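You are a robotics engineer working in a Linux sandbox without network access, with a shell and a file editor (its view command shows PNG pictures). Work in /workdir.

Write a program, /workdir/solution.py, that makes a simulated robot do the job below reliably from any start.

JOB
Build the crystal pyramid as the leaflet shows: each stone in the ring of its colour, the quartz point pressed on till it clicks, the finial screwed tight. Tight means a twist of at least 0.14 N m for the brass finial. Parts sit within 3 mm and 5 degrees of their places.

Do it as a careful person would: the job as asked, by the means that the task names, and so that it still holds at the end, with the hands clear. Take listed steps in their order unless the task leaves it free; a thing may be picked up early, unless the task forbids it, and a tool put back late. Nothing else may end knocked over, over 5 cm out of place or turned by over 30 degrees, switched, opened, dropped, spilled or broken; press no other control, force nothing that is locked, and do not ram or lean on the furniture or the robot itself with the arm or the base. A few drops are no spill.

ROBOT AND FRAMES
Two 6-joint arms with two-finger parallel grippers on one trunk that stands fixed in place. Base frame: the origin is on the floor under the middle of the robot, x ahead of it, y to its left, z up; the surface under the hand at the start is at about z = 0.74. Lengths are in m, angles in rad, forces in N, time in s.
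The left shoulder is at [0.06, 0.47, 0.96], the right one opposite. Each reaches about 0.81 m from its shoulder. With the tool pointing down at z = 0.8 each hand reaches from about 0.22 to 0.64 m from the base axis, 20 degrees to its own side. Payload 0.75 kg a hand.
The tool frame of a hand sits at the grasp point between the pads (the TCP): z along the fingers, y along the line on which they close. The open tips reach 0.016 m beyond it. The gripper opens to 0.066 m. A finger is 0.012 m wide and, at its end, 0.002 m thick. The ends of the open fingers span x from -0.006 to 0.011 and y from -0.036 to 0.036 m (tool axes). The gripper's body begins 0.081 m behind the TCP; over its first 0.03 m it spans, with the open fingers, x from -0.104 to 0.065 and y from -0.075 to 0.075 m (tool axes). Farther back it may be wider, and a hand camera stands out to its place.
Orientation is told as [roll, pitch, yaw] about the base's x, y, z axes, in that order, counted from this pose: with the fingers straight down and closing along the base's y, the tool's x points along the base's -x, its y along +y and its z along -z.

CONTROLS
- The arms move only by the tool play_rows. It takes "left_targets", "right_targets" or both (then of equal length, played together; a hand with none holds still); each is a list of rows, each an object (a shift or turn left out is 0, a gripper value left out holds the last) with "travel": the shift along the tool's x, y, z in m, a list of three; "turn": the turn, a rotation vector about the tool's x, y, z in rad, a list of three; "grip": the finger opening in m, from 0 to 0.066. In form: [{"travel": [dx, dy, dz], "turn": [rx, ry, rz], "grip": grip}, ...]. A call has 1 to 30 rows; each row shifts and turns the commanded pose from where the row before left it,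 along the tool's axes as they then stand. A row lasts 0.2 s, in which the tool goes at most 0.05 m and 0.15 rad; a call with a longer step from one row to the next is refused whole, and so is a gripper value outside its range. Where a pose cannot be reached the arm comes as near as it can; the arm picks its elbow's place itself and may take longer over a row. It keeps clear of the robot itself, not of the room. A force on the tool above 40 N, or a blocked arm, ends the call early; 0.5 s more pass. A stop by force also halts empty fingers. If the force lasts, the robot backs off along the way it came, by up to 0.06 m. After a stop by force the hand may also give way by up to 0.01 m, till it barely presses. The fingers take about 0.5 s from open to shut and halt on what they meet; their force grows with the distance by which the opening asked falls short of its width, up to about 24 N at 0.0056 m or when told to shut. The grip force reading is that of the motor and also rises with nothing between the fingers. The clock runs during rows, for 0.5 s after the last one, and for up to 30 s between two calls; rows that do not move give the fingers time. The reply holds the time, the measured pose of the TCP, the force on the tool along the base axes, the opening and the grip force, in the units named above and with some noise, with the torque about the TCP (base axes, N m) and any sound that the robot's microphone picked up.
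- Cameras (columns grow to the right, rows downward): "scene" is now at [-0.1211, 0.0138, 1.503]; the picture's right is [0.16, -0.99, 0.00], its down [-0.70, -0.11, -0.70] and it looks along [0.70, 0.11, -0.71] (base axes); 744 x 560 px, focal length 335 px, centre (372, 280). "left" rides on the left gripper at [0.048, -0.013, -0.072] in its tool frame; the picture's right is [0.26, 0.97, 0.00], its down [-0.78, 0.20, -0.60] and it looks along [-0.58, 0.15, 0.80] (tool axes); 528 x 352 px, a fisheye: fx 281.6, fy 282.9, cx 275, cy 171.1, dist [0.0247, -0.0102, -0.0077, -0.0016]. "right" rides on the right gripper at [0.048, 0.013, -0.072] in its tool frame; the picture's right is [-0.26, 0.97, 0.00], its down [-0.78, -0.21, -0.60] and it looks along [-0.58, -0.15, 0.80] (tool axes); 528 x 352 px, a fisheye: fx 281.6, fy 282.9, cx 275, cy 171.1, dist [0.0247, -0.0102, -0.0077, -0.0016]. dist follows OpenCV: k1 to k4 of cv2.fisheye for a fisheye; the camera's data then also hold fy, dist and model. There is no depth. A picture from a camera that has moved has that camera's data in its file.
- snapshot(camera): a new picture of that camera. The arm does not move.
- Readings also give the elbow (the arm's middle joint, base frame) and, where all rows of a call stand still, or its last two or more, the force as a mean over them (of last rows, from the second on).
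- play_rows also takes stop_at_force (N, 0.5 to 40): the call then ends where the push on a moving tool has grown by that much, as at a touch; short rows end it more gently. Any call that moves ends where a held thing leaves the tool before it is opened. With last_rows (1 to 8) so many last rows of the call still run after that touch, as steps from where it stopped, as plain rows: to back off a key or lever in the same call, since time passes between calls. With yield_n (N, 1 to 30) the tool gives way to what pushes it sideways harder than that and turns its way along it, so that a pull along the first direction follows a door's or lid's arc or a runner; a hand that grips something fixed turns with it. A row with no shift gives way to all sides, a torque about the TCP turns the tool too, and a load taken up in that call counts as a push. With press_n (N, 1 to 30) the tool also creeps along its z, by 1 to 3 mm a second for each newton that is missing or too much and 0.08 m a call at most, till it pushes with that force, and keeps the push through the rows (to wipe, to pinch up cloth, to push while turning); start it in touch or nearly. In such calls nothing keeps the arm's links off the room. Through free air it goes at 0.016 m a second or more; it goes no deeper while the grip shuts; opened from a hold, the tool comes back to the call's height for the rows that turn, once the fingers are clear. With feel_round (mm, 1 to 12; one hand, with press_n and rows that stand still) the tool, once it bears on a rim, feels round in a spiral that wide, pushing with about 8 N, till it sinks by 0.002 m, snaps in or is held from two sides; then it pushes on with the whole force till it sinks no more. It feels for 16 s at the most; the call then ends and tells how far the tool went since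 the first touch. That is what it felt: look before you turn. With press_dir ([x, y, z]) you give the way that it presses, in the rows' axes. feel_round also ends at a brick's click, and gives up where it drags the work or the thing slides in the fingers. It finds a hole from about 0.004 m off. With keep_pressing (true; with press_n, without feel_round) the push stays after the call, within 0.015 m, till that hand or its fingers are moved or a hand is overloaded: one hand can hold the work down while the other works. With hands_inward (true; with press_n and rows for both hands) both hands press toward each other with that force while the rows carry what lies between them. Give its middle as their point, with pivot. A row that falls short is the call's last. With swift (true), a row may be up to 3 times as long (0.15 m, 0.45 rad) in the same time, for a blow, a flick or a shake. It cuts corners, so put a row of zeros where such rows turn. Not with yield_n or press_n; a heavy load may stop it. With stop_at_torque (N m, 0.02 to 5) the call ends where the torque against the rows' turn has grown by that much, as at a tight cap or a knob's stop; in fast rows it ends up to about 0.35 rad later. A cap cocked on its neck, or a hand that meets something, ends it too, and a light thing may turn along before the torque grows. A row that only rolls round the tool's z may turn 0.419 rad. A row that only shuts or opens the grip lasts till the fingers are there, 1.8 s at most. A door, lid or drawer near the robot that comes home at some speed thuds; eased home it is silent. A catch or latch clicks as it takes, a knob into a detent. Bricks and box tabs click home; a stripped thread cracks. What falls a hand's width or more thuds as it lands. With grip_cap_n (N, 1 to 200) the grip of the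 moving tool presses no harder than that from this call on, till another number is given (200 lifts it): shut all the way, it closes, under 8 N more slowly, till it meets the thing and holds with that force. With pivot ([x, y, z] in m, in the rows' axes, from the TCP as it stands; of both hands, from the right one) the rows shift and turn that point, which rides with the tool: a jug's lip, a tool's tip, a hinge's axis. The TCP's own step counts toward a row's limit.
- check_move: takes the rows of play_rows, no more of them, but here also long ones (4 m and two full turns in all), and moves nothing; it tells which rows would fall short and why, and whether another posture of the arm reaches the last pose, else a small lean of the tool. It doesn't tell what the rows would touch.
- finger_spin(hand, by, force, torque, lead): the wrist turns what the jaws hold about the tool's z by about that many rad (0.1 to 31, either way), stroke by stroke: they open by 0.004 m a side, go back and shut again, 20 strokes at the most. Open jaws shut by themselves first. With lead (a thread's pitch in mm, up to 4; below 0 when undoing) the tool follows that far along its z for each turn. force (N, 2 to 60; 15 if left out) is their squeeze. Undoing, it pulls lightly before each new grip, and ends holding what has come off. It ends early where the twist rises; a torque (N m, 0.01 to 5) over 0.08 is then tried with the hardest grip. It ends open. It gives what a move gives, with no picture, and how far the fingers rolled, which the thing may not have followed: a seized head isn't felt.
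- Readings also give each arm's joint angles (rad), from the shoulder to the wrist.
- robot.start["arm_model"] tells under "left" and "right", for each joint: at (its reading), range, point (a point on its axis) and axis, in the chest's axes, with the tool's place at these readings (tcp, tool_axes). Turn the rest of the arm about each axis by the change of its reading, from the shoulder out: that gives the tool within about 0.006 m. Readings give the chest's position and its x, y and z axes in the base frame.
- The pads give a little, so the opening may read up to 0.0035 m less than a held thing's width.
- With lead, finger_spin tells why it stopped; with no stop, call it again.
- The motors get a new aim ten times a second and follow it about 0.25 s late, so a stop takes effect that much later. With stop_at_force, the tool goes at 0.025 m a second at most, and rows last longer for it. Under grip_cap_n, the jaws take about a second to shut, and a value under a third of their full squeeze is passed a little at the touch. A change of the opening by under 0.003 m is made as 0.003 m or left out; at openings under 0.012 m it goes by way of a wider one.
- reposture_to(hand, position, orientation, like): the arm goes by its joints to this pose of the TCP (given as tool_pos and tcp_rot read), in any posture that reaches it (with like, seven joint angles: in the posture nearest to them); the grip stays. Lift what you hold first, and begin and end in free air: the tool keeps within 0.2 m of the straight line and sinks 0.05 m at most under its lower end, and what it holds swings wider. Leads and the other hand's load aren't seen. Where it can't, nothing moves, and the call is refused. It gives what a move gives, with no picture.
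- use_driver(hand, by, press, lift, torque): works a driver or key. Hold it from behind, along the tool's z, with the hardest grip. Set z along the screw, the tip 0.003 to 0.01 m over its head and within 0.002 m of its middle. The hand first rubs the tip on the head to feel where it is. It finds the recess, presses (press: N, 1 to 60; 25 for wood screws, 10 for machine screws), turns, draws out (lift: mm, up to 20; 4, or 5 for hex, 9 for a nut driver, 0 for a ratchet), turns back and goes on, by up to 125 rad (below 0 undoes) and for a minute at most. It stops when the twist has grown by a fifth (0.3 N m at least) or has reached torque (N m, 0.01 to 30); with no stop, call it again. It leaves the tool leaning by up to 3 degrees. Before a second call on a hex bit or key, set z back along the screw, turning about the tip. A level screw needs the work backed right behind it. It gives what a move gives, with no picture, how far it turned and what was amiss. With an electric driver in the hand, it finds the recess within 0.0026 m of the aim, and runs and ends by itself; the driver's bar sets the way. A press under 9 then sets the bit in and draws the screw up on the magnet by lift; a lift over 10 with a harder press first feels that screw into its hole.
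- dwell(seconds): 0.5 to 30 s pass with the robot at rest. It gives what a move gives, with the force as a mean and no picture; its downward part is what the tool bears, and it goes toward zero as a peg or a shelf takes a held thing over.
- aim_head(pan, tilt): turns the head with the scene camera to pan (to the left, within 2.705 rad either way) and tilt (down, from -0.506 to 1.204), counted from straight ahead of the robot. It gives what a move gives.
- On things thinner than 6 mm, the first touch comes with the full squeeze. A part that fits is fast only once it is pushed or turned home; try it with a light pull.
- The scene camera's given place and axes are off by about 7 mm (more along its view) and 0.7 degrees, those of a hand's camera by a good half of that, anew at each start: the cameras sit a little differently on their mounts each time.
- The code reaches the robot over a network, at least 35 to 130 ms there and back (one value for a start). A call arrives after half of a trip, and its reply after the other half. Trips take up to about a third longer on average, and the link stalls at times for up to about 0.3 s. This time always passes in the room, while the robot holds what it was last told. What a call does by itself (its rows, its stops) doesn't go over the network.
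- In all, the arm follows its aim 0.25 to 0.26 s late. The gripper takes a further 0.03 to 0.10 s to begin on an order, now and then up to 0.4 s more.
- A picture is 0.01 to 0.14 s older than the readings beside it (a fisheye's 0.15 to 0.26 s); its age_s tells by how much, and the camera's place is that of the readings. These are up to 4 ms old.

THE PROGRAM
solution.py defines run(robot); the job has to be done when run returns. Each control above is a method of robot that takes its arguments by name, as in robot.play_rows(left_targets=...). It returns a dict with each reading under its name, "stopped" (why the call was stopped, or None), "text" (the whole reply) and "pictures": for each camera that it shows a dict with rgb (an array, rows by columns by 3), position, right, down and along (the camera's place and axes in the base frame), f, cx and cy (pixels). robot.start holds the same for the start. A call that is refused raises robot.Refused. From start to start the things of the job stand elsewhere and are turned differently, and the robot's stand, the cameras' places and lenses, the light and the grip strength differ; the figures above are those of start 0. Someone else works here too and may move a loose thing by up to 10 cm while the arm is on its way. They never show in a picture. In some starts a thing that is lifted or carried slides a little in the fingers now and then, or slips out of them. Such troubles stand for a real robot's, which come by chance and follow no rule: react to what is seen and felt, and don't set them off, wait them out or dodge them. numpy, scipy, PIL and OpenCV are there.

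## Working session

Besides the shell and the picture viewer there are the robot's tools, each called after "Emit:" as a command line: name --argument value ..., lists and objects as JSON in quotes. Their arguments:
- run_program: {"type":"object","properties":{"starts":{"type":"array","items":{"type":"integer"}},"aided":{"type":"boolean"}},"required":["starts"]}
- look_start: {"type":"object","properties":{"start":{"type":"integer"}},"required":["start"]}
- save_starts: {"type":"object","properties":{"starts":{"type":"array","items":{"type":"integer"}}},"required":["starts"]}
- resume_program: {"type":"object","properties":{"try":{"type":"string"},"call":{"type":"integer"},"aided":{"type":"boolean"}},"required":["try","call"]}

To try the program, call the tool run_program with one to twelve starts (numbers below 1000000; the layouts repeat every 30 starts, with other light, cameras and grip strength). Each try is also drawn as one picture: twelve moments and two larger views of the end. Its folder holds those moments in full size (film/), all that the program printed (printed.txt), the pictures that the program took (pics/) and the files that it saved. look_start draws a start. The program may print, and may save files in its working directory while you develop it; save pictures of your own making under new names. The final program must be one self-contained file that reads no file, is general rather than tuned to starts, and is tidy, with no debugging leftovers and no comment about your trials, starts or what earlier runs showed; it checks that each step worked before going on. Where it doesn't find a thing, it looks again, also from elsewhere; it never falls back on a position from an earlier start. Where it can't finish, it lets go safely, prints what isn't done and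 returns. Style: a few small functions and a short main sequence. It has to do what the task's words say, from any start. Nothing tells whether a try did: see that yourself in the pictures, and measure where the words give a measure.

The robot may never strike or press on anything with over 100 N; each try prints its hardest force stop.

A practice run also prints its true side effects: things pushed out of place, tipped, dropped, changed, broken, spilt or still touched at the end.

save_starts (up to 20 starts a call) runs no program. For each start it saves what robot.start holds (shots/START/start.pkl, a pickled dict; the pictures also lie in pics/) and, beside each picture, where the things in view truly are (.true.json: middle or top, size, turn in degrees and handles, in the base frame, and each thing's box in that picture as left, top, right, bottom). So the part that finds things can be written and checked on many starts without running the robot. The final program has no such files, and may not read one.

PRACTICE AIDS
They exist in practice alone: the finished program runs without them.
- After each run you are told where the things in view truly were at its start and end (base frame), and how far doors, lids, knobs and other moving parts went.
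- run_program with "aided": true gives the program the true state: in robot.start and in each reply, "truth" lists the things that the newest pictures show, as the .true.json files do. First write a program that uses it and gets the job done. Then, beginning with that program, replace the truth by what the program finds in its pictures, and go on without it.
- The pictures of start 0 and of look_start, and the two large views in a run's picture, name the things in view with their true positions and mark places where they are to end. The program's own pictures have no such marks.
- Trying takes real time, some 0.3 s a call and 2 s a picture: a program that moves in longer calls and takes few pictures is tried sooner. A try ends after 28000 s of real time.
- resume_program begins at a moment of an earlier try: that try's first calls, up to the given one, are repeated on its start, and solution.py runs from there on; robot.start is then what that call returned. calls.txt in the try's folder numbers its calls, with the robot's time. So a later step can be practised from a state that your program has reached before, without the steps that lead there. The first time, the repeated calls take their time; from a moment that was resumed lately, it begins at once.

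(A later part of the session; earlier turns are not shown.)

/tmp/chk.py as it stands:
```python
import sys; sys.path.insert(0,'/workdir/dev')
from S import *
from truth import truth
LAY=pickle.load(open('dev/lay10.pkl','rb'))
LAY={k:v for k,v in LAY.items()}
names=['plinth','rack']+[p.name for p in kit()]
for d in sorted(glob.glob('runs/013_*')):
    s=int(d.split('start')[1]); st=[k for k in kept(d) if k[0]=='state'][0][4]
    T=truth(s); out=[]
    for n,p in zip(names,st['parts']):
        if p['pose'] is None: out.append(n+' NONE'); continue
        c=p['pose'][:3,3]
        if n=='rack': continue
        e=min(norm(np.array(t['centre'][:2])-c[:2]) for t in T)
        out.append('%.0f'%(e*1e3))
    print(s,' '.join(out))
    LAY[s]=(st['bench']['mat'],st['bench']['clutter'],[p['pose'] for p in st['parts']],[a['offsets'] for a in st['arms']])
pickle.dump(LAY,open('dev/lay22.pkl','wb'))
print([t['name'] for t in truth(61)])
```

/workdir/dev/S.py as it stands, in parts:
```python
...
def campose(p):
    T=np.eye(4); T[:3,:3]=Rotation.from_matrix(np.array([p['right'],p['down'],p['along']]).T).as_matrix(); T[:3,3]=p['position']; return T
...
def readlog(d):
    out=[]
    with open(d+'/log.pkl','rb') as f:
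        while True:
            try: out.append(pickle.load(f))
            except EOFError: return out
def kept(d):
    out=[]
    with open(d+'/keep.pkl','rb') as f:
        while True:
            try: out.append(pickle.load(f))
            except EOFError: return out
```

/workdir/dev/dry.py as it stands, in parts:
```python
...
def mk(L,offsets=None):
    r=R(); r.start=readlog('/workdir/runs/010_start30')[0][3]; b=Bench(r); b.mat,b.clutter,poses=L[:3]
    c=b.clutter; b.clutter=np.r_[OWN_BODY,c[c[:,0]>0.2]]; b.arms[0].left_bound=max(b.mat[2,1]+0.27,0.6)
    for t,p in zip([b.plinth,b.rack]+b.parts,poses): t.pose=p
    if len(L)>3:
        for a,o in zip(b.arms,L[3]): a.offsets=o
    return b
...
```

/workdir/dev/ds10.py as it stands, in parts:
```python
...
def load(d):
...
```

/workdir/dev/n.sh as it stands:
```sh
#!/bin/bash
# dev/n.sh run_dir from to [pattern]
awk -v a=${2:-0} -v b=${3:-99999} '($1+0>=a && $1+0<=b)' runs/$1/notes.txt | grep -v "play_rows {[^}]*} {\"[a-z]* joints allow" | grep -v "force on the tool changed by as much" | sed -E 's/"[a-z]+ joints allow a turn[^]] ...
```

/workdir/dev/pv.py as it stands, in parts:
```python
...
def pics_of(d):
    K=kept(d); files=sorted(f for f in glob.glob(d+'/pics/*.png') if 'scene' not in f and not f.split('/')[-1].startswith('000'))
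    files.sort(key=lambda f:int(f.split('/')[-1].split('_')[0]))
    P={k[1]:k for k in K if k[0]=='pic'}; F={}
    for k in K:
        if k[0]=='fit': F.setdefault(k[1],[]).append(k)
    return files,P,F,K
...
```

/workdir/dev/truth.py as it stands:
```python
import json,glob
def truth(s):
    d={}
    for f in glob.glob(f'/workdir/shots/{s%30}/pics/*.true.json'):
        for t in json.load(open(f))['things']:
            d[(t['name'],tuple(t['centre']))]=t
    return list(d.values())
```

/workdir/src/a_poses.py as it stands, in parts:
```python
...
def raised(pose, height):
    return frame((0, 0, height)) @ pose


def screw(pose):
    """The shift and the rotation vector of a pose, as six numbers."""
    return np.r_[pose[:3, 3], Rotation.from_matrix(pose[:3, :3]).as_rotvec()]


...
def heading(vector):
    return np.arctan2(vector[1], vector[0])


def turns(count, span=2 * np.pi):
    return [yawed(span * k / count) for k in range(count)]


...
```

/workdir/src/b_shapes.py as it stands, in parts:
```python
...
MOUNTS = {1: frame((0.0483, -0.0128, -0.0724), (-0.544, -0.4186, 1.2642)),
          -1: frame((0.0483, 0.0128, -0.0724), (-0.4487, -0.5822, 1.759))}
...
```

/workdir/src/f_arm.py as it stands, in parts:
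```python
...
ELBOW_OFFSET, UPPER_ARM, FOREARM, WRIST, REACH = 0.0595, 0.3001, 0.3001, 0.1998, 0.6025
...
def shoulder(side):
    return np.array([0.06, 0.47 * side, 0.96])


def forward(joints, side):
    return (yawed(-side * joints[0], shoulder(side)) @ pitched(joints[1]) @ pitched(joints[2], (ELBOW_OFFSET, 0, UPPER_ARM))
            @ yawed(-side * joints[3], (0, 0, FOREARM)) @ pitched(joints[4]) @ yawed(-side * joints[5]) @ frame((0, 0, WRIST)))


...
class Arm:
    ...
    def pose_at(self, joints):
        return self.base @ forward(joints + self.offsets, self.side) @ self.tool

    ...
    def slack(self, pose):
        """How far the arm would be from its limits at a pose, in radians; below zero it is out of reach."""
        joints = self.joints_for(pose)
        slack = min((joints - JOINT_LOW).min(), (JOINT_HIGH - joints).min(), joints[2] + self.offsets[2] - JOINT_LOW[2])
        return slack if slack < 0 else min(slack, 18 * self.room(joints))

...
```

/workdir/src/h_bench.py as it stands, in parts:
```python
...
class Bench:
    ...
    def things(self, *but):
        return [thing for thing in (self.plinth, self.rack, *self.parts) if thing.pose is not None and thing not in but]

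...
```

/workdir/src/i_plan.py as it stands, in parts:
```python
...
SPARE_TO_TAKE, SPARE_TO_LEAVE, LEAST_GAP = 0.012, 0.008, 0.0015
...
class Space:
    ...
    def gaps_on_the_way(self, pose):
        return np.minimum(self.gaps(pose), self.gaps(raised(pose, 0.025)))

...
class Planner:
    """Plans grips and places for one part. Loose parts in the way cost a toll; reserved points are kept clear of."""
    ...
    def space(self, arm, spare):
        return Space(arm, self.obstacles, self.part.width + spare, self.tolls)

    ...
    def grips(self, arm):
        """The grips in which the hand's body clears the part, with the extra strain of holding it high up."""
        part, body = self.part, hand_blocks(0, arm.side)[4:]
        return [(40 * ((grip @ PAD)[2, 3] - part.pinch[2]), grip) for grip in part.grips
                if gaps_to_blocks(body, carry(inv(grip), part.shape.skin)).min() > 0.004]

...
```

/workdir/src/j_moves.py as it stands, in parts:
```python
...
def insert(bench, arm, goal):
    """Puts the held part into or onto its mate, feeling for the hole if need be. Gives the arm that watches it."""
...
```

Emit:
run_program --starts '[79,80,82,83,85,86,87,88]'

```text
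start 79: the program ran to its end; ended at 125 s after 53 calls; force stops 0; side effects: none; picture: runs/014_start79/film.png
truly, at the start (base frame, m): walnut plinth middle [0.486, 0.03, 0.753], turned -102.0 degrees; tall copper post middle [0.532, 0.365, 0.803], turned -90.0 degrees; tall copper post middle [0.532, 0.325, 0.803], turned -90.0 degrees; tall copper post middle [0.532, 0.285, 0.803], turned -90.0 degrees; tall copper post middle [0.532, 0.245, 0.803], turned -90.0 degrees; short copper post middle [0.488, 0.345, 0.778], turned -90.0 degrees; short copper post middle [0.488, 0.305, 0.778], turned -90.0 degrees; short copper post middle [0.488, 0.265, 0.778], turned -90.0 degrees; short copper post middle [0.488, 0.225, 0.778], turned -90.0 degrees; brass spindle middle [0.532, 0.205, 0.776], turned -90.0 degrees; black spiral disc middle [0.395, -0.148, 0.745], turned -18.0 degrees; copper coil middle [0.358, -0.275, 0.752], turned 40.0 degrees; purple stone middle [0.429, 0.282, 0.755], turned -94.0 degrees; green stone middle [0.279, 0.232, 0.755], turned -25.0 degrees; blue stone middle [0.338, 0.101, 0.755], turned -87.0 degrees; pink stone middle [0.235, 0.295, 0.755], turned 153.0 degrees
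truly, at the end (base frame, m): walnut plinth middle [0.486, 0.03, 0.753], turned -102.0 degrees; tall copper post middle [0.532, 0.365, 0.803], turned -90.0 degrees; tall copper post middle [0.532, 0.325, 0.803], turned -90.0 degrees; tall copper post middle [0.532, 0.285, 0.803], turned -90.0 degrees; tall copper post middle [0.532, 0.245, 0.803], turned -90.0 degrees; short copper post middle [0.488, 0.345, 0.778], turned -90.0 degrees; short copper post middle [0.488, 0.305, 0.778], turned -90.0 degrees; short copper post middle [0.488, 0.265, 0.778], turned -90.0 degrees; short copper post middle [0.488, 0.225, 0.778], turned -90.0 degrees; brass spindle middle [0.532, 0.205, 0.776], turned -90.0 degrees; black spiral disc middle [0.395, -0.148, 0.745], turned -18.0 degrees; copper coil middle [0.358, -0.275, 0.752], turned 40.0 degrees; purple stone middle [0.429, 0.282, 0.755], turned -94.0 degrees; green stone middle [0.279, 0.232, 0.755], turned -25.0 degrees; blue stone middle [0.338, 0.101, 0.755], turned -87.0 degrees; pink stone middle [0.235, 0.295, 0.755], turned 153.0 degrees

start 80: the program ran to its end; ended at 119 s after 53 calls; force stops 0; side effects: none; picture: runs/014_start80/film.png
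truly, at the start (base frame, m): walnut plinth middle [0.531, 0.012, 0.753], turned 82.0 degrees; tall copper post middle [0.582, 0.365, 0.803], turned -90.0 degrees; tall copper post middle [0.582, 0.325, 0.803], turned -90.0 degrees; tall copper post middle [0.582, 0.285, 0.803], turned -90.0 degrees; tall copper post middle [0.582, 0.245, 0.803], turned -90.0 degrees; short copper post middle [0.538, 0.345, 0.778], turned -90.0 degrees; short copper post middle [0.538, 0.305, 0.778], turned -90.0 degrees; short copper post middle [0.538, 0.265, 0.778], turned -90.0 degrees; short copper post middle [0.538, 0.225, 0.778], turned -90.0 degrees; brass spindle middle [0.582, 0.205, 0.776], turned -90.0 degrees; black spiral disc middle [0.438, 0.181, 0.745], turned -12.0 degrees; copper coil middle [0.387, -0.056, 0.752], turned -75.0 degrees; purple stone middle [0.353, 0.111, 0.755], turned -34.0 degrees; green stone middle [0.582, 0.428, 0.755], turned -166.0 degrees; blue stone middle [0.338, 0.412, 0.755], turned -176.0 degrees; pink stone middle [0.33, 0.221, 0.755], turned -50.0 degrees
truly, at the end (base frame, m): walnut plinth middle [0.531, 0.012, 0.753], turned 82.0 degrees; tall copper post middle [0.582, 0.365, 0.803], turned -90.0 degrees; tall copper post middle [0.582, 0.325, 0.803], turned -90.0 degrees; tall copper post middle [0.582, 0.285, 0.803], turned -90.0 degrees; tall copper post middle [0.582, 0.245, 0.803], turned -90.0 degrees; short copper post middle [0.538, 0.345, 0.778], turned -90.0 degrees; short copper post middle [0.538, 0.305, 0.778], turned -90.0 degrees; short copper post middle [0.538, 0.265, 0.778], turned -90.0 degrees; short copper post middle [0.538, 0.225, 0.778], turned -90.0 degrees; brass spindle middle [0.582, 0.205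, 0.776], turned -90.0 degrees; black spiral disc middle [0.438, 0.181, 0.745], turned -12.0 degrees; copper coil middle [0.387, -0.056, 0.752], turned -75.0 degrees; purple stone middle [0.353, 0.111, 0.755], turned -34.0 degrees; green stone middle [0.582, 0.428, 0.755], turned -166.0 degrees; blue stone middle [0.338, 0.412, 0.755], turned -176.0 degrees; pink stone middle [0.33, 0.221, 0.755], turned -50.0 degrees

start 82: the program ran to its end; ended at 117 s after 52 calls; force stops 0; side effects: none; picture: runs/014_start82/film.png
truly, at the start (base frame, m): walnut plinth middle [0.386, 0.011, 0.753], turned -92.0 degrees; tall copper post middle [0.482, 0.365, 0.803], turned -90.0 degrees; tall copper post middle [0.482, 0.325, 0.803], turned -90.0 degrees; tall copper post middle [0.482, 0.285, 0.803], turned -90.0 degrees; tall copper post middle [0.482, 0.245, 0.803], turned -90.0 degrees; short copper post middle [0.438, 0.345, 0.778], turned -90.0 degrees; short copper post middle [0.438, 0.305, 0.778], turned -90.0 degrees; short copper post middle [0.438, 0.265, 0.778], turned -90.0 degrees; short copper post middle [0.438, 0.225, 0.778], turned -90.0 degrees; brass spindle middle [0.482, 0.205, 0.776], turned -90.0 degrees; black spiral disc middle [0.218, 0.148, 0.745], turned 43.0 degrees; copper coil middle [0.363, 0.213, 0.752], turned 36.0 degrees; purple stone middle [0.26, 0.276, 0.755], turned 126.0 degrees; green stone middle [0.541, 0.201, 0.755], turned 169.0 degrees; blue stone middle [0.54, 0.131, 0.755], turned -10.0 degrees; pink stone middle [0.547, 0.061, 0.755], turned -23.0 degrees
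truly, at the end (base frame, m): walnut plinth middle [0.386, 0.011, 0.753], turned -92.0 degrees; tall copper post middle [0.482, 0.365, 0.803], turned -90.0 degrees; tall copper post middle [0.482, 0.325, 0.803], turned -90.0 degrees; tall copper post middle [0.482, 0.285, 0.803], turned -90.0 degrees; tall copper post middle [0.482, 0.245, 0.803], turned -90.0 degrees; short copper post middle [0.438, 0.345, 0.778], turned -90.0 degrees; short copper post middle [0.438, 0.305, 0.778], turned -90.0 degrees; short copper post middle [0.438, 0.265, 0.778], turned -90.0 degrees; short copper post middle [0.438, 0.225, 0.778], turned -90.0 degrees; brass spindle middle [0.482, 0.205, 0.776], turned -90.0 degrees; black spiral disc middle [0.218, 0.148, 0.745], turned 43.0 degrees; copper coil middle [0.363, 0.213, 0.752], turned 36.0 degrees; purple stone middle [0.26, 0.276, 0.755], turned 126.0 degrees; green stone middle [0.541, 0.201, 0.755], turned 169.0 degrees; blue stone middle [0.54, 0.131, 0.755], turned -10.0 degrees; pink stone middle [0.547, 0.061, 0.755], turned -23.0 degrees

start 83: the program ran to its end; ended at 123 s after 53 calls; force stops 0; side effects: none; picture: runs/014_start83/film.png
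truly, at the start (base frame, m): walnut plinth middle [0.473, 0.026, 0.753], turned -83.0 degrees; tall copper post middle [0.532, 0.365, 0.803], turned -90.0 degrees; tall copper post middle [0.532, 0.325, 0.803], turned -90.0 degrees; tall copper post middle [0.532, 0.285, 0.803], turned -90.0 degrees; tall copper post middle [0.532, 0.245, 0.803], turned -90.0 degrees; short copper post middle [0.488, 0.345, 0.778], turned -90.0 degrees; short copper post middle [0.488, 0.305, 0.778], turned -90.0 degrees; short copper post middle [0.488, 0.265, 0.778], turned -90.0 degrees; short copper post middle [0.488, 0.225, 0.778], turned -90.0 degrees; brass spindle middle [0.532, 0.205, 0.776], turned -90.0 degrees; black spiral disc middle [0.265, 0.098, 0.745], turned -141.0 degrees; copper coil middle [0.339, 0.062, 0.752], turned 94.0 degrees; purple stone middle [0.382, 0.315, 0.755], turned 57.0 degrees; green stone middle [0.432, 0.174, 0.755], turned 160.0 degrees; blue stone middle [0.607, 0.126, 0.755], turned -78.0 degrees; pink stone middle [0.368, 0.246, 0.755], turned -20.0 degrees
truly, at the end (base frame, m): walnut plinth middle [0.473, 0.026, 0.753], turned -83.0 degrees; tall copper post middle [0.532, 0.365, 0.803], turned -90.0 degrees; tall copper post middle [0.532, 0.325, 0.803], turned -90.0 degrees; tall copper post middle [0.532, 0.285, 0.803], turned -90.0 degrees; tall copper post middle [0.532, 0.245, 0.803], turned -90.0 degrees; short copper post middle [0.488, 0.345, 0.778], turned -90.0 degrees; short copper post middle [0.488, 0.305, 0.778], turned -90.0 degrees; short copper post middle [0.488, 0.265, 0.778], turned -90.0 degrees; short copper post middle [0.488, 0.225, 0.778], turned -90.0 degrees; brass spindle middle [0.532, 0.205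, 0.776], turned -90.0 degrees; black spiral disc middle [0.265, 0.098, 0.745], turned -141.0 degrees; copper coil middle [0.339, 0.062, 0.752], turned 94.0 degrees; purple stone middle [0.382, 0.315, 0.755], turned 57.0 degrees; green stone middle [0.432, 0.174, 0.755], turned 160.0 degrees; blue stone middle [0.607, 0.126, 0.755], turned -78.0 degrees; pink stone middle [0.368, 0.246, 0.755], turned -20.0 degrees

start 85: the program ran to its end; ended at 122 s after 53 calls; force stops 0; side effects: none; picture: runs/014_start85/film.png
truly, at the start (base frame, m): walnut plinth middle [0.41, 0.039, 0.753], turned -4.0 degrees; tall copper post middle [0.532, 0.365, 0.803], turned -90.0 degrees; tall copper post middle [0.532, 0.325, 0.803], turned -90.0 degrees; tall copper post middle [0.532, 0.285, 0.803], turned -90.0 degrees; tall copper post middle [0.532, 0.245, 0.803], turned -90.0 degrees; short copper post middle [0.488, 0.345, 0.778], turned -90.0 degrees; short copper post middle [0.488, 0.305, 0.778], turned -90.0 degrees; short copper post middle [0.488, 0.265, 0.778], turned -90.0 degrees; short copper post middle [0.488, 0.225, 0.778], turned -90.0 degrees; brass spindle middle [0.532, 0.205, 0.776], turned -90.0 degrees; black spiral disc middle [0.333, 0.243, 0.745], turned -91.0 degrees; copper coil middle [0.409, -0.103, 0.752], turned -159.0 degrees; purple stone middle [0.437, 0.173, 0.755], turned -122.0 degrees; green stone middle [0.399, 0.295, 0.755], turned 125.0 degrees; blue stone middle [0.359, 0.362, 0.755], turned 171.0 degrees; pink stone middle [0.22, -0.082, 0.755], turned 150.0 degrees
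truly, at the end (base frame, m): walnut plinth middle [0.41, 0.039, 0.753], turned -4.0 degrees; tall copper post middle [0.532, 0.365, 0.803], turned -90.0 degrees; tall copper post middle [0.532, 0.325, 0.803], turned -90.0 degrees; tall copper post middle [0.532, 0.285, 0.803], turned -90.0 degrees; tall copper post middle [0.532, 0.245, 0.803], turned -90.0 degrees; short copper post middle [0.488, 0.345, 0.778], turned -90.0 degrees; short copper post middle [0.488, 0.305, 0.778], turned -90.0 degrees; short copper post middle [0.488, 0.265, 0.778], turned -90.0 degrees; short copper post middle [0.488, 0.225, 0.778], turned -90.0 degrees; brass spindle middle [0.532, 0.205, 0.776], turned -90.0 degrees; black spiral disc middle [0.333, 0.243, 0.745], turned -91.0 degrees; copper coil middle [0.409, -0.103, 0.752], turned -159.0 degrees; purple stone middle [0.437, 0.173, 0.755], turned -122.0 degrees; green stone middle [0.399, 0.295, 0.755], turned 125.0 degrees; blue stone middle [0.359, 0.362, 0.755], turned 171.0 degrees; pink stone middle [0.22, -0.082, 0.755], turned 150.0 degrees

start 86: the program ran to its end; ended at 117 s after 53 calls; force stops 0; side effects: none; picture: runs/014_start86/film.png
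truly, at the start (base frame, m): walnut plinth middle [0.498, 0.09, 0.753], turned -80.0 degrees; tall copper post middle [0.582, 0.415, 0.803], turned -90.0 degrees; tall copper post middle [0.582, 0.375, 0.803], turned -90.0 degrees; tall copper post middle [0.582, 0.335, 0.803], turned -90.0 degrees; tall copper post middle [0.582, 0.295, 0.803], turned -90.0 degrees; short copper post middle [0.538, 0.395, 0.778], turned -90.0 degrees; short copper post middle [0.538, 0.355, 0.778], turned -90.0 degrees; short copper post middle [0.538, 0.315, 0.778], turned -90.0 degrees; short copper post middle [0.538, 0.275, 0.778], turned -90.0 degrees; brass spindle middle [0.582, 0.255, 0.776], turned -90.0 degrees; black spiral disc middle [0.441, 0.321, 0.745], turned -173.0 degrees; copper coil middle [0.412, -0.33, 0.752], turned -114.0 degrees; purple stone middle [0.373, 0.253, 0.755], turned -87.0 degrees; green stone middle [0.608, -0.05, 0.755], turned -77.0 degrees; blue stone middle [0.645, 0.231, 0.755], turned -116.0 degrees; pink stone middle [0.352, 0.069, 0.755], turned -178.0 degrees
truly, at the end (base frame, m): walnut plinth middle [0.498, 0.09, 0.753], turned -80.0 degrees; tall copper post middle [0.582, 0.415, 0.803], turned -90.0 degrees; tall copper post middle [0.582, 0.375, 0.803], turned -90.0 degrees; tall copper post middle [0.582, 0.335, 0.803], turned -90.0 degrees; tall copper post middle [0.582, 0.295, 0.803], turned -90.0 degrees; short copper post middle [0.538, 0.395, 0.778], turned -90.0 degrees; short copper post middle [0.538, 0.355, 0.778], turned -90.0 degrees; short copper post middle [0.538, 0.315, 0.778], turned -90.0 degrees; short copper post middle [0.538, 0.275, 0.778], turned -90.0 degrees; brass spindle middle [0.582,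 0.255, 0.776], turned -90.0 degrees; black spiral disc middle [0.441, 0.321, 0.745], turned -173.0 degrees; copper coil middle [0.412, -0.33, 0.752], turned -114.0 degrees; purple stone middle [0.373, 0.253, 0.755], turned -87.0 degrees; green stone middle [0.608, -0.05, 0.755], turned -77.0 degrees; blue stone middle [0.645, 0.231, 0.755], turned -116.0 degrees; pink stone middle [0.352, 0.069, 0.755], turned -178.0 degrees

start 87: the program ran to its end; ended at 126 s after 53 calls; force stops 0; side effects: none; picture: runs/014_start87/film.png
truly, at the start (base frame, m): walnut plinth middle [0.454, 0.005, 0.753], turned -3.0 degrees; tall copper post middle [0.582, 0.315, 0.803], turned -90.0 degrees; tall copper post middle [0.582, 0.275, 0.803], turned -90.0 degrees; tall copper post middle [0.582, 0.235, 0.803], turned -90.0 degrees; tall copper post middle [0.582, 0.195, 0.803], turned -90.0 degrees; short copper post middle [0.538, 0.295, 0.778], turned -90.0 degrees; short copper post middle [0.538, 0.255, 0.778], turned -90.0 degrees; short copper post middle [0.538, 0.215, 0.778], turned -90.0 degrees; short copper post middle [0.538, 0.175, 0.778], turned -90.0 degrees; brass spindle middle [0.582, 0.155, 0.776], turned -90.0 degrees; black spiral disc middle [0.382, -0.181, 0.745], turned 111.0 degrees; copper coil middle [0.469, 0.242, 0.752], turned -19.0 degrees; purple stone middle [0.412, 0.193, 0.755], turned 102.0 degrees; green stone middle [0.585, 0.017, 0.755], turned 144.0 degrees; blue stone middle [0.564, 0.434, 0.755], turned -56.0 degrees; pink stone middle [0.627, 0.1, 0.755], turned 61.0 degrees
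truly, at the end (base frame, m): walnut plinth middle [0.454, 0.005, 0.753], turned -3.0 degrees; tall copper post middle [0.582, 0.315, 0.803], turned -90.0 degrees; tall copper post middle [0.582, 0.275, 0.803], turned -90.0 degrees; tall copper post middle [0.582, 0.235, 0.803], turned -90.0 degrees; tall copper post middle [0.582, 0.195, 0.803], turned -90.0 degrees; short copper post middle [0.538, 0.295, 0.778], turned -90.0 degrees; short copper post middle [0.538, 0.255, 0.778], turned -90.0 degrees; short copper post middle [0.538, 0.215, 0.778], turned -90.0 degrees; short copper post middle [0.538, 0.175, 0.778], turned -90.0 degrees; brass spindle middle [0.582, 0.155, 0.776], turned -90.0 degrees; black spiral disc middle [0.382, -0.181, 0.745], turned 111.0 degrees; copper coil middle [0.469, 0.242, 0.752], turned -19.0 degrees; purple stone middle [0.412, 0.193, 0.755], turned 102.0 degrees; green stone middle [0.585, 0.017, 0.755], turned 144.0 degrees; blue stone middle [0.564, 0.434, 0.755], turned -56.0 degrees; pink stone middle [0.627, 0.1, 0.755], turned 61.0 degrees

start 88: the program ran to its end; ended at 125 s after 53 calls; force stops 0; side effects: none; picture: runs/014_start88/film.png
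truly, at the start (base frame, m): walnut plinth middle [0.513, -0.081, 0.753], turned 84.0 degrees; tall copper post middle [0.632, 0.315, 0.803], turned -90.0 degrees; tall copper post middle [0.632, 0.275, 0.803], turned -90.0 degrees; tall copper post middle [0.632, 0.235, 0.803], turned -90.0 degrees; tall copper post middle [0.632, 0.195, 0.803], turned -90.0 degrees; short copper post middle [0.588, 0.295, 0.778], turned -90.0 degrees; short copper post middle [0.588, 0.255, 0.778], turned -90.0 degrees; short copper post middle [0.588, 0.215, 0.778], turned -90.0 degrees; short copper post middle [0.588, 0.175, 0.778], turned -90.0 degrees; brass spindle middle [0.632, 0.155, 0.776], turned -90.0 degrees; black spiral disc middle [0.37, 0.071, 0.745], turned -111.0 degrees; copper coil middle [0.441, 0.175, 0.752], turned -4.0 degrees; purple stone middle [0.501, 0.187, 0.755], turned 176.0 degrees; green stone middle [0.366, -0.142, 0.755], turned 6.0 degrees; blue stone middle [0.497, 0.264, 0.755], turned -111.0 degrees; pink stone middle [0.718, 0.151, 0.755], turned 54.0 degrees
truly, at the end (base frame, m): walnut plinth middle [0.513, -0.081, 0.753], turned 84.0 degrees; tall copper post middle [0.632, 0.315, 0.803], turned -90.0 degrees; tall copper post middle [0.632, 0.275, 0.803], turned -90.0 degrees; tall copper post middle [0.632, 0.235, 0.803], turned -90.0 degrees; tall copper post middle [0.632, 0.195, 0.803], turned -90.0 degrees; short copper post middle [0.588, 0.295, 0.778], turned -90.0 degrees; short copper post middle [0.588, 0.255, 0.778], turned -90.0 degrees; short copper post middle [0.588, 0.215, 0.778], turned -90.0 degrees; short copper post middle [0.588, 0.175, 0.778], turned -90.0 degrees; brass spindle middle [0.632, 0.155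, 0.776], turned -90.0 degrees; black spiral disc middle [0.37, 0.071, 0.745], turned -111.0 degrees; copper coil middle [0.441, 0.175, 0.752], turned -4.0 degrees; purple stone middle [0.501, 0.187, 0.755], turned 176.0 degrees; green stone middle [0.366, -0.142, 0.755], turned 6.0 degrees; blue stone middle [0.497, 0.264, 0.755], turned -111.0 degrees; pink stone middle [0.718, 0.151, 0.755], turned 54.0 degrees
```

```bash
cd /workdir && sed -i "s#runs/013_\*#runs/01[34]_*#; s#lay22.pkl#lay30.pkl#" /tmp/chk.py && python3 /tmp/chk.py | tail -9 | head -8; for s in 79 80 82 83 85 86 87 88; do grep -E 'search|solved' runs/014_start$s/notes.txt | tail -12 | sed -E 's/^ *[0-9]+ +[0-9]+ +//; s/np.float64//g; s/search //; s/@\[[^]]*\]//g; s/ +/ /g; s/ stone//; s/ frame//' | tr '\n' ';' | cut -c1-300; echo; done; cat > /tmp/dbg.py <<'EOF'
import sys; sys.path.insert(0,'/workdir/dev')
from dry import *
LAY={k%30:v for k,v in pickle.load(open('dev/lay30.pkl','rb')).items()}
pickle.dump(dict(sorted(LAY.items())),open('dev/lay.pkl','wb'))
b=mk(LAY[2]); p=b.parts[1]; b.parts[0].pose=None; arm=b.arms[0]
names=['clutter']+[t.name for t in b.things(p)]+['table']
P=Planner(b,p,4); sp=P.space(arm,SPARE_TO_TAKE)
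for _,g in P.grips(arm):
    for t in turns(24):
        pose=p.pose@t@g
        if arm.slack(pose)>0.1 and pose[2,2]<-0.5:
            gp=sp.gaps_on_the_way(pose); print(round(np.degrees(np.arcsin(-g[2,0]))),round(np.degrees(heading(-pose[:,0]))),'%.2f %.2f'%(arm.slack(pose),arm.slack(raised(pose,.04))),[(names[k][:6],round(gp[k]*1e3)) for k in np.flatnonzero(gp<0.004)])
b=mk(LAY[29]); p=b.parts[-3]; arm=b.arms[1]; print(p.pose)
P=Planner(b,p,4); sp=P.space(arm,SPARE_TO_TAKE);names=['clutter']+[t.name for t in b.things(p)]+['table']
for _,g in P.grips(arm):
    for t in turns(4):
        pose=p.pose@t@g
        if arm.slack(pose)>-0.1:
            gp=sp.gaps_on_the_way(pose); print(round(np.degrees(np.arcsin(-g[2,0]))),round(np.degrees(heading(-pose[:,0]))),'%.2f %.2f'%(arm.slack(pose),arm.slack(raised(pose,.04))),norm(pose[:3,3]-WRIST*pose[:3,2]-shoulder(-1)),[(names[k][:6],round(gp[k]*1e3)) for k in np.flatnonzero(gp<0.004)])
EOF
python3 /tmp/dbg.py | head -70
```

```text
79 3 2 3 4 75 2 2 2 2 2 3 2 2 2 2 2 2 260 116 69
80 12 12 11 11 104 12 12 12 12 12 11 11 12 12 12 12 12 333 127 260
82 3 4 2 3 97 4 4 4 4 4 5 3 4 4 4 4 4 254 222 360
83 8 11 7 7 124 12 12 13 13 11 10 10 9 11 12 12 13 299 188 314
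85 2 3 1 3 110 3 3 3 3 2 2 2 2 2 2 3 3 167 101 140
86 4 4 4 4 56 4 4 4 4 4 3 2 4 4 4 4 4 189 177 179
87 4 4 5 3 156 4 3 3 3 3 4 4 4 4 3 3 3 184 141 260
88 7 6 5 5 85 6 6 6 5 5 7 5 7 6 6 6 5 273 153 63
solved 14 rms [0.7 1.1 0.6 3. 1.9 3.1] lens [(1.7), (1.9)];rack 0.65 0.39 0.31 0.30;tie 0.53;pyramid 0.66;coil 0.78;blue 0.65;pink 0.50;purple 0.63;green 0.76 0.45;finial 0.72 0.26 0.16 0.13;disc 0.75 0.28;quartz point 0.56;

solved 14 rms [0.8 0.7 0.5 1.6 2. 3.1] lens [(0.4), (1.4)];rack 0.84 0.50 0.48 0.42;tie 0.64;pyramid 0.72;coil 0.84;blue 0.74;pink 0.68;purple 0.83;green 0.63;finial 0.74;disc 0.84 0.34 0.30;quartz point 0.63 0.14 0.14 0.10;

solved 14 rms [0.5 0.8 0.4 3.8 5.3 2. ] lens [(2.2), (3.0)];rack 0.72 0.41 0.37 0.36;tie 0.61;pyramid 0.68;coil 0.73 0.36;blue 0.78;pink 0.70;purple 0.56;green 0.75 0.35;finial 0.76 0.22 0.21;disc 0.69 0.30 0.24 0.03;quartz point 0.57 0.10 0.10 0.08;

solved 14 rms [0.8 5.1 2.5 7.3 2.3 2.4] lens [(1.5), (0.9)];rack 0.81 0.50 0.41 0.40;tie 0.60;pyramid 0.72;coil 0.82 0.40;blue 0.82;pink 0.75;purple 0.80;green 0.89;finial 0.79 0.18;disc 0.78 0.34;quartz point 0.60 0.06;

solved 14 rms [1.3 1.1 0.7 2.6 3. 2. ] lens [(1.5), (0.6)];rack 0.75 0.46 0.40 0.38;tie 0.61;pyramid 0.66;coil 0.74 0.35 0.27;blue 0.65;pink 0.67;purple 0.75;green 0.78;finial 0.71 0.15 0.14;disc 0.72 0.72 0.34 0.29;quartz point 0.54 0.09 0.08 0.07;

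solved 14 rms [0.5 0.6 0.5 3.2 2.4 1.9] lens [(1.2), (1.2)];rack 0.82 0.51 0.45 0.40;tie 0.61;pyramid 0.68;coil 0.69 0.33;blue 0.84;pink 0.59;purple 0.82;green 0.93;finial 0.72 0.19 0.15;disc 0.78 0.78 0.33;quartz point 0.56 0.11 0.10;

solved 14 rms [0.9 0.5 0.5 2.6 3. 1.5] lens [(1.3), (0.1)];rack 0.80 0.43 0.42 0.41;tie 0.67;pyramid 0.68 0.64 0.06;coil 0.80 0.19;blue 0.65;pink 0.79;purple 0.85;green 0.87;finial 0.83 0.42 0.33 0.21;disc 0.84 0.36;quartz point 0.67 0.13 0.13 0.10;

solved 13 rms [0.6 0.6 0.5 1.1 1.6 1.3] lens [(1.6), (0.6)];rack 0.88 0.53 0.48 0.42;tie 0.68;pyramid 0.76;coil 0.84 0.16;blue 0.85;pink 0.80;purple 0.89;green 0.92;finial 0.83;disc 0.82 0.38 0.33;quartz point 0.74 0.07 0.07 0.05;

-45 -180 0.14 0.22 [('rack', 1), ('tall p', -15), ('tall p', -5), ('short ', -17)]
40 0 0.12 0.20 [('tall p', -11), ('tall p', -5)]
40 -30 0.13 0.21 [('tall p', -32), ('tall p', -18)]
40 -15 0.15 0.23 [('tall p', -30), ('tall p', 3)]
52 0 0.12 0.14 [('rack', -3), ('tall p', -15), ('tall p', -5), ('short ', -2)]
52 -45 0.10 0.19 [('rack', -4), ('tall p', -15), ('tall p', -34), ('tall p', -22), ('short ', 1)]
[[ 0.98 -0.2  -0.    0.72]
 [ 0.2   0.98  0.   -0.21]
 [ 0.   -0.    1.    0.74]
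 [ 0.    0.    0.    1.  ]]
-11 145 0.03 0.09 0.5909775402595787 []
-11 144 0.11 0.18 0.5773922172983761 []
11 -35 0.02 0.08 0.5930858555746114 []
11 -36 0.10 0.17 0.5795026901981972 []
```

```bash
cd /workdir && cat > /tmp/dbg2.py <<'EOF'
import sys; sys.path.insert(0,'/workdir/dev')
from dry import *
import pickle
st=pickle.load(open('shots/0/start.pkl','rb'))
for side in ('left','right'):
    m=st['arm_model'][side]
    print(side,[j['range'] for j in (m['joints'] if 'joints' in m else m.values()) if isinstance(j,dict) and 'range' in j])
for d in ('runs/014_start83','runs/013_start70','runs/014_start85'):
    s=[k for k in kept(d) if k[0]=='state'][0][4]
    b=mk(pickle.load(open('dev/lay.pkl','rb'))[0])
    for a,x in zip(b.arms,s['arms']): a.__dict__.update(x)
    print(d,[a.offsets for a in b.arms])
    for side,j,k,seen,info in s['sightings']:
        a=b.arms[side<0]; print(side,j,screw(inv(a.pose_at(j)@a.lens@seen)@s['parts'][0]['pose'])*1e3, np.sqrt(np.diag(inv(info)))*1e3)
EOF
python3 /tmp/dbg2.py | head -50; dev/n.sh 014_start83 0 34 'fit|solved' | head -30
```

```text
left []
right []
runs/014_start83 [array([ 0.02,  0.01, -0.01, -0.02, -0.04,  0.01]), array([-0.01, -0.  ,  0.01, -0.02,  0.01,  0.02])]
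-1 [-0.02 -0.52  2.54  0.88  0.99 -1.88] [-0.31 -0.68  0.69 -0.06 -0.2   0.96] [1.23 1.91 1.02 3.48 3.74 4.5 ]
-1 [-0.02  0.51  1.32  0.74  1.61 -1.7 ] [ 0.22 -0.99  0.39 -0.88 -1.16 -2.4 ] [0.21 1.31 0.63 2.97 3.72 3.92]
-1 [ 0.54  0.04  2.3   1.23  0.52 -1.48] [-0.41 -0.2  -0.01 -1.52 -0.59  2.03] [0.6  0.79 0.48 2.43 2.46 2.75]
-1 [ 0.72 -0.06  2.05  0.25  0.66 -0.87] [-0.84 -0.72  0.03  0.    4.46 -2.78] [0.51 0.69 0.61 3.   3.15 2.57]
-1 [ 0.93  0.45  1.25 -0.01  1.21  0.03] [ 0.72  0.49  0.02  2.66 -4.22  1.11] [0.32 0.24 0.47 3.72 3.57 1.86]
-1 [ 1.15  0.07  1.89 -0.29  0.71  0.97] [ 0.29  0.45 -0.48 -0.14 -1.05  1.69] [0.66 0.28 0.54 3.38 2.9  2.55]
-1 [ 1.31  0.9   0.75 -0.55  1.48  1.12] [ 0.1  -0.4   0.05  0.65 -0.93 -1.61] [0.41 0.15 0.29 2.41 2.07 1.99]
1 [ 0.3  -0.22  2.56  1.27  0.53 -2.07] [ 0.18  0.06 -0.13 -1.04  2.16  1.5 ] [0.5  1.1  0.53 2.45 2.89 3.59]
1 [-0.13  0.78  0.83  0.69  1.86 -1.94] [ 2.63 19.06  9.24 26.41  3.36 -6.34] [0.96 3.01 1.62 4.69 5.44 6.28]
1 [ 0.21  0.15  1.79  0.58  1.09 -1.88] [-0.62 -1.31 -0.09 -2.57  3.22 -1.99] [0.17 0.78 0.54 2.84 3.56 2.99]
1 [ 0.76  0.89  0.68  0.    1.59 -1.15] [-0.1  -0.09  0.17 -2.07  1.41 -1.32] [0.1  0.17 0.27 3.55 3.95 1.48]
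1 [ 0.85  0.26  1.56 -0.01  1.11  0.04] [ 0.56  0.61  0.34  2.87 -2.26  1.11] [0.34 0.31 0.53 3.67 4.05 1.97]
1 [ 1.35  0.79  0.72 -0.49  1.68  1.59] [ 0.31 -0.51 -0.5   0.63  0.48 -0.42] [0.61 0.21 0.5  3.54 2.88 2.53]
1 [ 1.21  0.43  1.61 -0.59  0.91  1.75] [-0.05  0.27 -0.08  3.03 -0.36  2.49] [0.37 0.11 0.27 2.51 2.02 2.01]
runs/013_start70 [array([ 0.01, -0.01,  0.  ,  0.02, -0.01,  0.03]), array([ 0.  , -0.  , -0.  , -0.05,  0.07,  0.05])]
-1 [ 0.35 -0.16  2.5   1.28  0.51 -2.05] [ 0.86 -0.76 -0.09 -0.22 -0.69  0.22] [0.96 0.47 0.49 2.73 2.37 3.17]
-1 [-0.08  0.85  0.7   0.71  1.89 -1.88] [-0.13 -0.56 -0.42 -3.48  1.26 -0.79] [1.45 0.58 0.77 3.54 3.12 4.01]
-1 [ 0.26  0.21  1.71  0.58  1.1  -1.84] [-0.4   0.63 -0.4  -4.44  4.31 -0.58] [0.63 0.15 0.45 3.37 2.67 2.72]
-1 [ 0.81  0.99  0.45 -0.    1.7  -0.62] [-0.87  0.13  3.94  5.   22.64 -2.63] [0.15 0.12 0.29 3.88 3.52 1.45]
-1 [ 0.87  0.33  1.45 -0.01  1.15  0.04] [-1.23  0.19 -0.5  -3.15  5.27  2.94] [0.31 0.34 0.54 4.13 3.68 1.89]
-1 [ 1.35  0.95  0.41 -0.5   1.8   1.51] [ 2.53  1.31 -3.42 -0.03 -9.71  2.3 ] [0.23 0.61 0.51 2.8  3.67 2.57]
-1 [ 1.2   0.49  1.51 -0.57  0.93  1.71] [ 0.14  1.48 -0.18  4.01 -5.74  0.83] [0.11 0.35 0.26 2.21 2.62 2.07]
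1 [-0.11 -0.55  2.56  0.87  1.04 -1.91] [-0.6  -0.59 -0.07 -0.75 -2.55  0.  ] [2.18 1.53 1.15 3.98 3.56 5.06]
1 [-0.08  0.49  1.36  0.73  1.61 -1.72] [ 0.04 -0.26 -0.05  0.23 -3.78 -1.  ] [1.52 0.27 0.71 4.03 3.19 4.34]
1 [ 0.69 -0.12  2.09  0.25  0.66 -0.88] [-1.07 -0.54  1.78 -3.83 -0.85  1.64] [0.83 0.68 0.77 3.66 3.44 2.96]
1 [ 0.9   0.41  1.32 -0.    1.19  0.03] [ 0.02 -0.68  0.74 -3.69 -2.69 -0.61] [0.29 0.4  0.56 3.72 4.11 2.09]
1 [0.79 0.88 0.7  0.21 1.46 0.51] [ 0.55  0.29 -0.43 -0.12 -4.83 -5.06] [0.12 0.17 0.28 3.15 3.9  1.48]
1 [ 1.14  0.04  1.94 -0.31  0.7   0.99] [-0.5   0.22  0.02 -3.62  4.39  1.19] [0.32 0.79 0.64 3.13 3.7  2.98]
1 [ 1.24  1.06  0.43 -0.49  1.62  1.43] [-0.05 -0.34 -0.05 -2.54  2.64  2.37] [0.27 0.45 0.4  2.48 3.03 2.17]
runs/014_start85 [array([-0.01, -0.  , -0.  ,  0.05, -0.01, -0.04]), array([-0.03, -0.  ,  0.  ,  0.05,  0.03,  0.03])]
-1 [ 0.52 -0.14  2.48  1.28  0.5  -2.04] [ 0.42 -0.38 -0.57  2.52 -1.37 -0.82] [0.94 0.33 0.44 2.7  2.26 3.19]
-1 [ 0.41  0.23  1.68  0.57  1.11 -1.82] [ 0.45 -0.59  0.11  0.88 -1.33  0.06] [0.71 0.19 0.5  3.37 2.74 2.73]
-1 [ 0.78  0.83  0.8   0.24  1.46 -1.32] [-0.07 -0.14  0.44 -2.34  0.5  -0.64] [0.23 0.13 0.28 3.04 2.66 1.59]
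-1 [ 0.87  0.18  1.99  0.25  0.47 -0.84] [ 0.4   0.58  0.12 -0.63 -1.08  2.52] [0.43 0.19 0.31 2.45 2.11 2.04]
-1 [ 1.01  0.32  1.45 -0.01  1.14  0.04] [-0.34  0.1  -0.08 -2.64  3.32  0.32] [0.34 0.31 0.54 4.08 3.7  1.94]
-1 [ 1.18  1.01  0.46 -0.24  1.62  1.28] [-0.12 -0.35 -0.27 -3.05  2.56 -0.31] [0.11 0.21 0.26 2.55 3.33 1.7 ]
1 [ 0.25 -0.35  2.67  1.21  0.62 -2.1 ] [ 0.96  1.69  0.69  2.65 -0.89 -3.93] [1.15 0.64 0.58 3.01 2.61 3.66]
1 [-0.31 -0.14  2.21  0.75  1.36 -2.07] [-3.94 -3.16 -2.1  -1.21  6.96  4.58] [1.99 0.63 0.95 4.09 3.44 5.  ]
1 [ 0.8   0.6   1.01  0.    1.57 -1.19] [-0.16 -0.32 -0.32 -1.17  4.27 -0.05] [0.24 0.15 0.42 5.73 4.28 1.86]
1 [ 0.94  0.12  1.74 -0.02  1.06  0.05] [ 0.09  0.98  0.91  4.39 -0.76 -2.42] [0.3  0.35 0.53 3.76 3.9  1.97]
1 [ 1.06  1.01  0.45 -0.18  1.87  0.73] [-0.05 -0.01 -0.2   0.17  1.05  0.59] [0.12 0.17 0.27 3.   3.48 1.45]
1 [ 1.33  0.63  1.27 -0.51  1.31  1.69] [ 0.23  0.04  0.34  1.03  0.71 -0.8 ] [0.19 0.39 0.31 2.22 2.83 2.16]
-1 [ 0.08  0.88  0.65  0.72  1.9  -1.85] [-1.02  0.55  0.24  5.03  1.5   1.52] [1.67 0.88 0.91 3.69 3.26 4.13]
1 [-0.12  0.65  1.06  0.65  1.82 -2.06] [-1.93  0.7  -0.99  2.58  5.23 -2.16] [1.72 0.48 0.82 4.13 3.38 4.61]
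 33 67 fit #13 PLINTH q0.95 c0.92 [3.2 2.4 -5.8 41.7 29.9 17.5]
 33 67 fit #14 PLINTH q0.97 c0.93 [8.9 -4.2 -7. 35.6 20.8 88.3]
 33 67 solved 14 rms [0.8 5.1 2.5 7.3 2.3 2.4] lens [np.float64(1.5), np.float64(0.9)]
 33 67 solved 14 rms [0.8 5.1 2.5 7.3 2.3 2.4] lens [np.float64(1.5), np.float64(0.9)]
 33 67 solved 14 rms [0.8 5.1 2.5 7.3 2.3 2.4] lens [np.float64(1.5), np.float64(0.9)]
```

```bash
cd /workdir && cat > /tmp/dbg3.py <<'EOF'
import sys; sys.path.insert(0,'/workdir/dev')
from pv import *
st=pickle.load(open('shots/0/start.pkl','rb'))
print(str(st['arm_model']['left'])[:900])
for d in ('runs/013_start70',):
    files,P,F,K=pics_of(d)
    for n in range(1,15):
        _,num,call,side,pose,mount,opening,mat,joints=P[n]; j=json.load(open(files[n-1][:-4]+'.json'))
        print(n,side,joints,screw(inv(forward(joints,side)@MOUNTS[side])@campose(j))*1e3,j.get('age_s'))
    L=readlog(d)
    for n,name,kw,o in L[8:20]:
        if 'right_joint angles' in o: print(n,name,len(kw.get('right_targets',[])),o['t'],o['right_joint angles'])
EOF
python3 /tmp/dbg3.py | head -50
```

```text
{'at': [0.61959, 0.11938, 0.0, 1.48144, 0.0014, 1.55614, 0.61645], 'range': [[-3.05433, 3.05433], [-1.81514, 1.22173], [0.0, 0.0], [0.03491, 3.10669], [-3.05433, 3.05433], [-1.8326, 2.19911], [-3.05433, 3.05433]], 'point': [[0.06, 0.47, -0.048], [0.06, 0.47, 0.0], [0.06, 0.47, 0.0], [0.1372, 0.4149, 0.2908], [0.3, 0.2988, 0.2848], [0.3813, 0.2408, 0.2818], [0.3799, 0.2416, 0.1771]], 'axis': [[0.0, 0.0, -1.0], [0.5807, 0.8141, 0.0], [0.0, 0.0, 0.0], [0.5807, 0.8141, 0.0], [-0.8137, 0.5805, 0.0299], [0.5807, 0.8141, -0.0015], [0.0133, -0.0076, 0.9999]], 'slides': [False, False, False, False, False, False, False], 'tcp': [0.3788, 0.2423, 0.0821], 'tool_axes': [[-0.9999, 0.0023, 0.0125], [0.0024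, 1.0, 0.0076], [-0.0125, 0.0076, -0.9999]]}
1 -1 [ 0.35 -0.16  2.5   1.28  0.51 -2.05] [ 0.02  0.38  0.41  0.47 -2.64 -0.51] 0.26
2 -1 [-0.08  0.85  0.7   0.71  1.89 -1.88] [ 0.16  0.44 -0.01  0.13 -0.89  0.09] 0.248
3 -1 [ 0.26  0.21  1.71  0.58  1.1  -1.84] [ 0.34  0.59 -0.08  1.02 -1.96 -0.01] 0.258
4 -1 [ 0.81  0.99  0.45 -0.    1.7  -0.62] [ 0.02  0.42 -0.25 -0.93  0.08 -0.31] 0.257
5 -1 [ 0.87  0.33  1.45 -0.01  1.15  0.04] [ 0.23  0.26 -0.06 -0.71 -0.14 -0.22] 0.257
6 -1 [ 1.35  0.95  0.41 -0.5   1.8   1.51] [ 0.51  0.58 -0.35 -0.31 -0.85  1.  ] 0.245
7 -1 [ 1.2   0.49  1.51 -0.57  0.93  1.71] [ 0.6   0.05 -0.28 -1.28 -1.71  0.47] 0.246
8 1 [-0.11 -0.55  2.56  0.87  1.04 -1.91] [-0.31  0.11 -1.16 -0.28 -0.11  0.33] 0.222
9 1 [-0.08  0.49  1.36  0.73  1.61 -1.72] [-0.83 -0.4  -1.11  0.03 -1.06  0.75] 0.21
10 1 [ 0.69 -0.12  2.09  0.25  0.66 -0.88] [-0.26 -0.04 -1.1  -0.07  0.64  0.32] 0.208
11 1 [ 0.9   0.41  1.32 -0.    1.19  0.03] [ 0.65 -0.5  -1.38 -0.23 -1.22 -0.08] 0.208
12 1 [0.79 0.88 0.7  0.21 1.46 0.51] [ 0.52 -0.18 -0.42  0.69 -0.46  0.47] 0.219
13 1 [ 1.14  0.04  1.94 -0.31  0.7   0.99] [ 0.86 -0.22 -1.25 -0.58 -1.27  0.95] 0.23
14 1 [ 1.24  1.06  0.43 -0.49  1.62  1.43] [ 1.4   0.24 -0.32 -0.96 -0.7   0.64] 0.207
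9 play_rows 13 20.8 [0.257, 0.208, 0.0, 1.716, 0.579, 1.098, -1.836]
11 play_rows 1 21.7 [0.257, 0.201, 0.0, 1.702, 0.571, 1.117, -1.819]
12 play_rows 16 25.5 [0.805, 0.902, 0.0, 0.447, 0.003, 1.82, -0.621]
13 play_rows 2 26.5 [0.805, 0.942, 0.0, 0.382, 0.002, 1.813, -0.621]
14 play_rows 4 27.9 [0.808, 0.995, 0.0, 0.443, -0.003, 1.703, -0.621]
16 play_rows 13 31.2 [0.869, 0.33, 0.0, 1.456, -0.01, 1.147, 0.042]
18 play_rows 18 35.5 [1.354, 0.955, 0.0, 0.403, -0.504, 1.805, 1.506]
```

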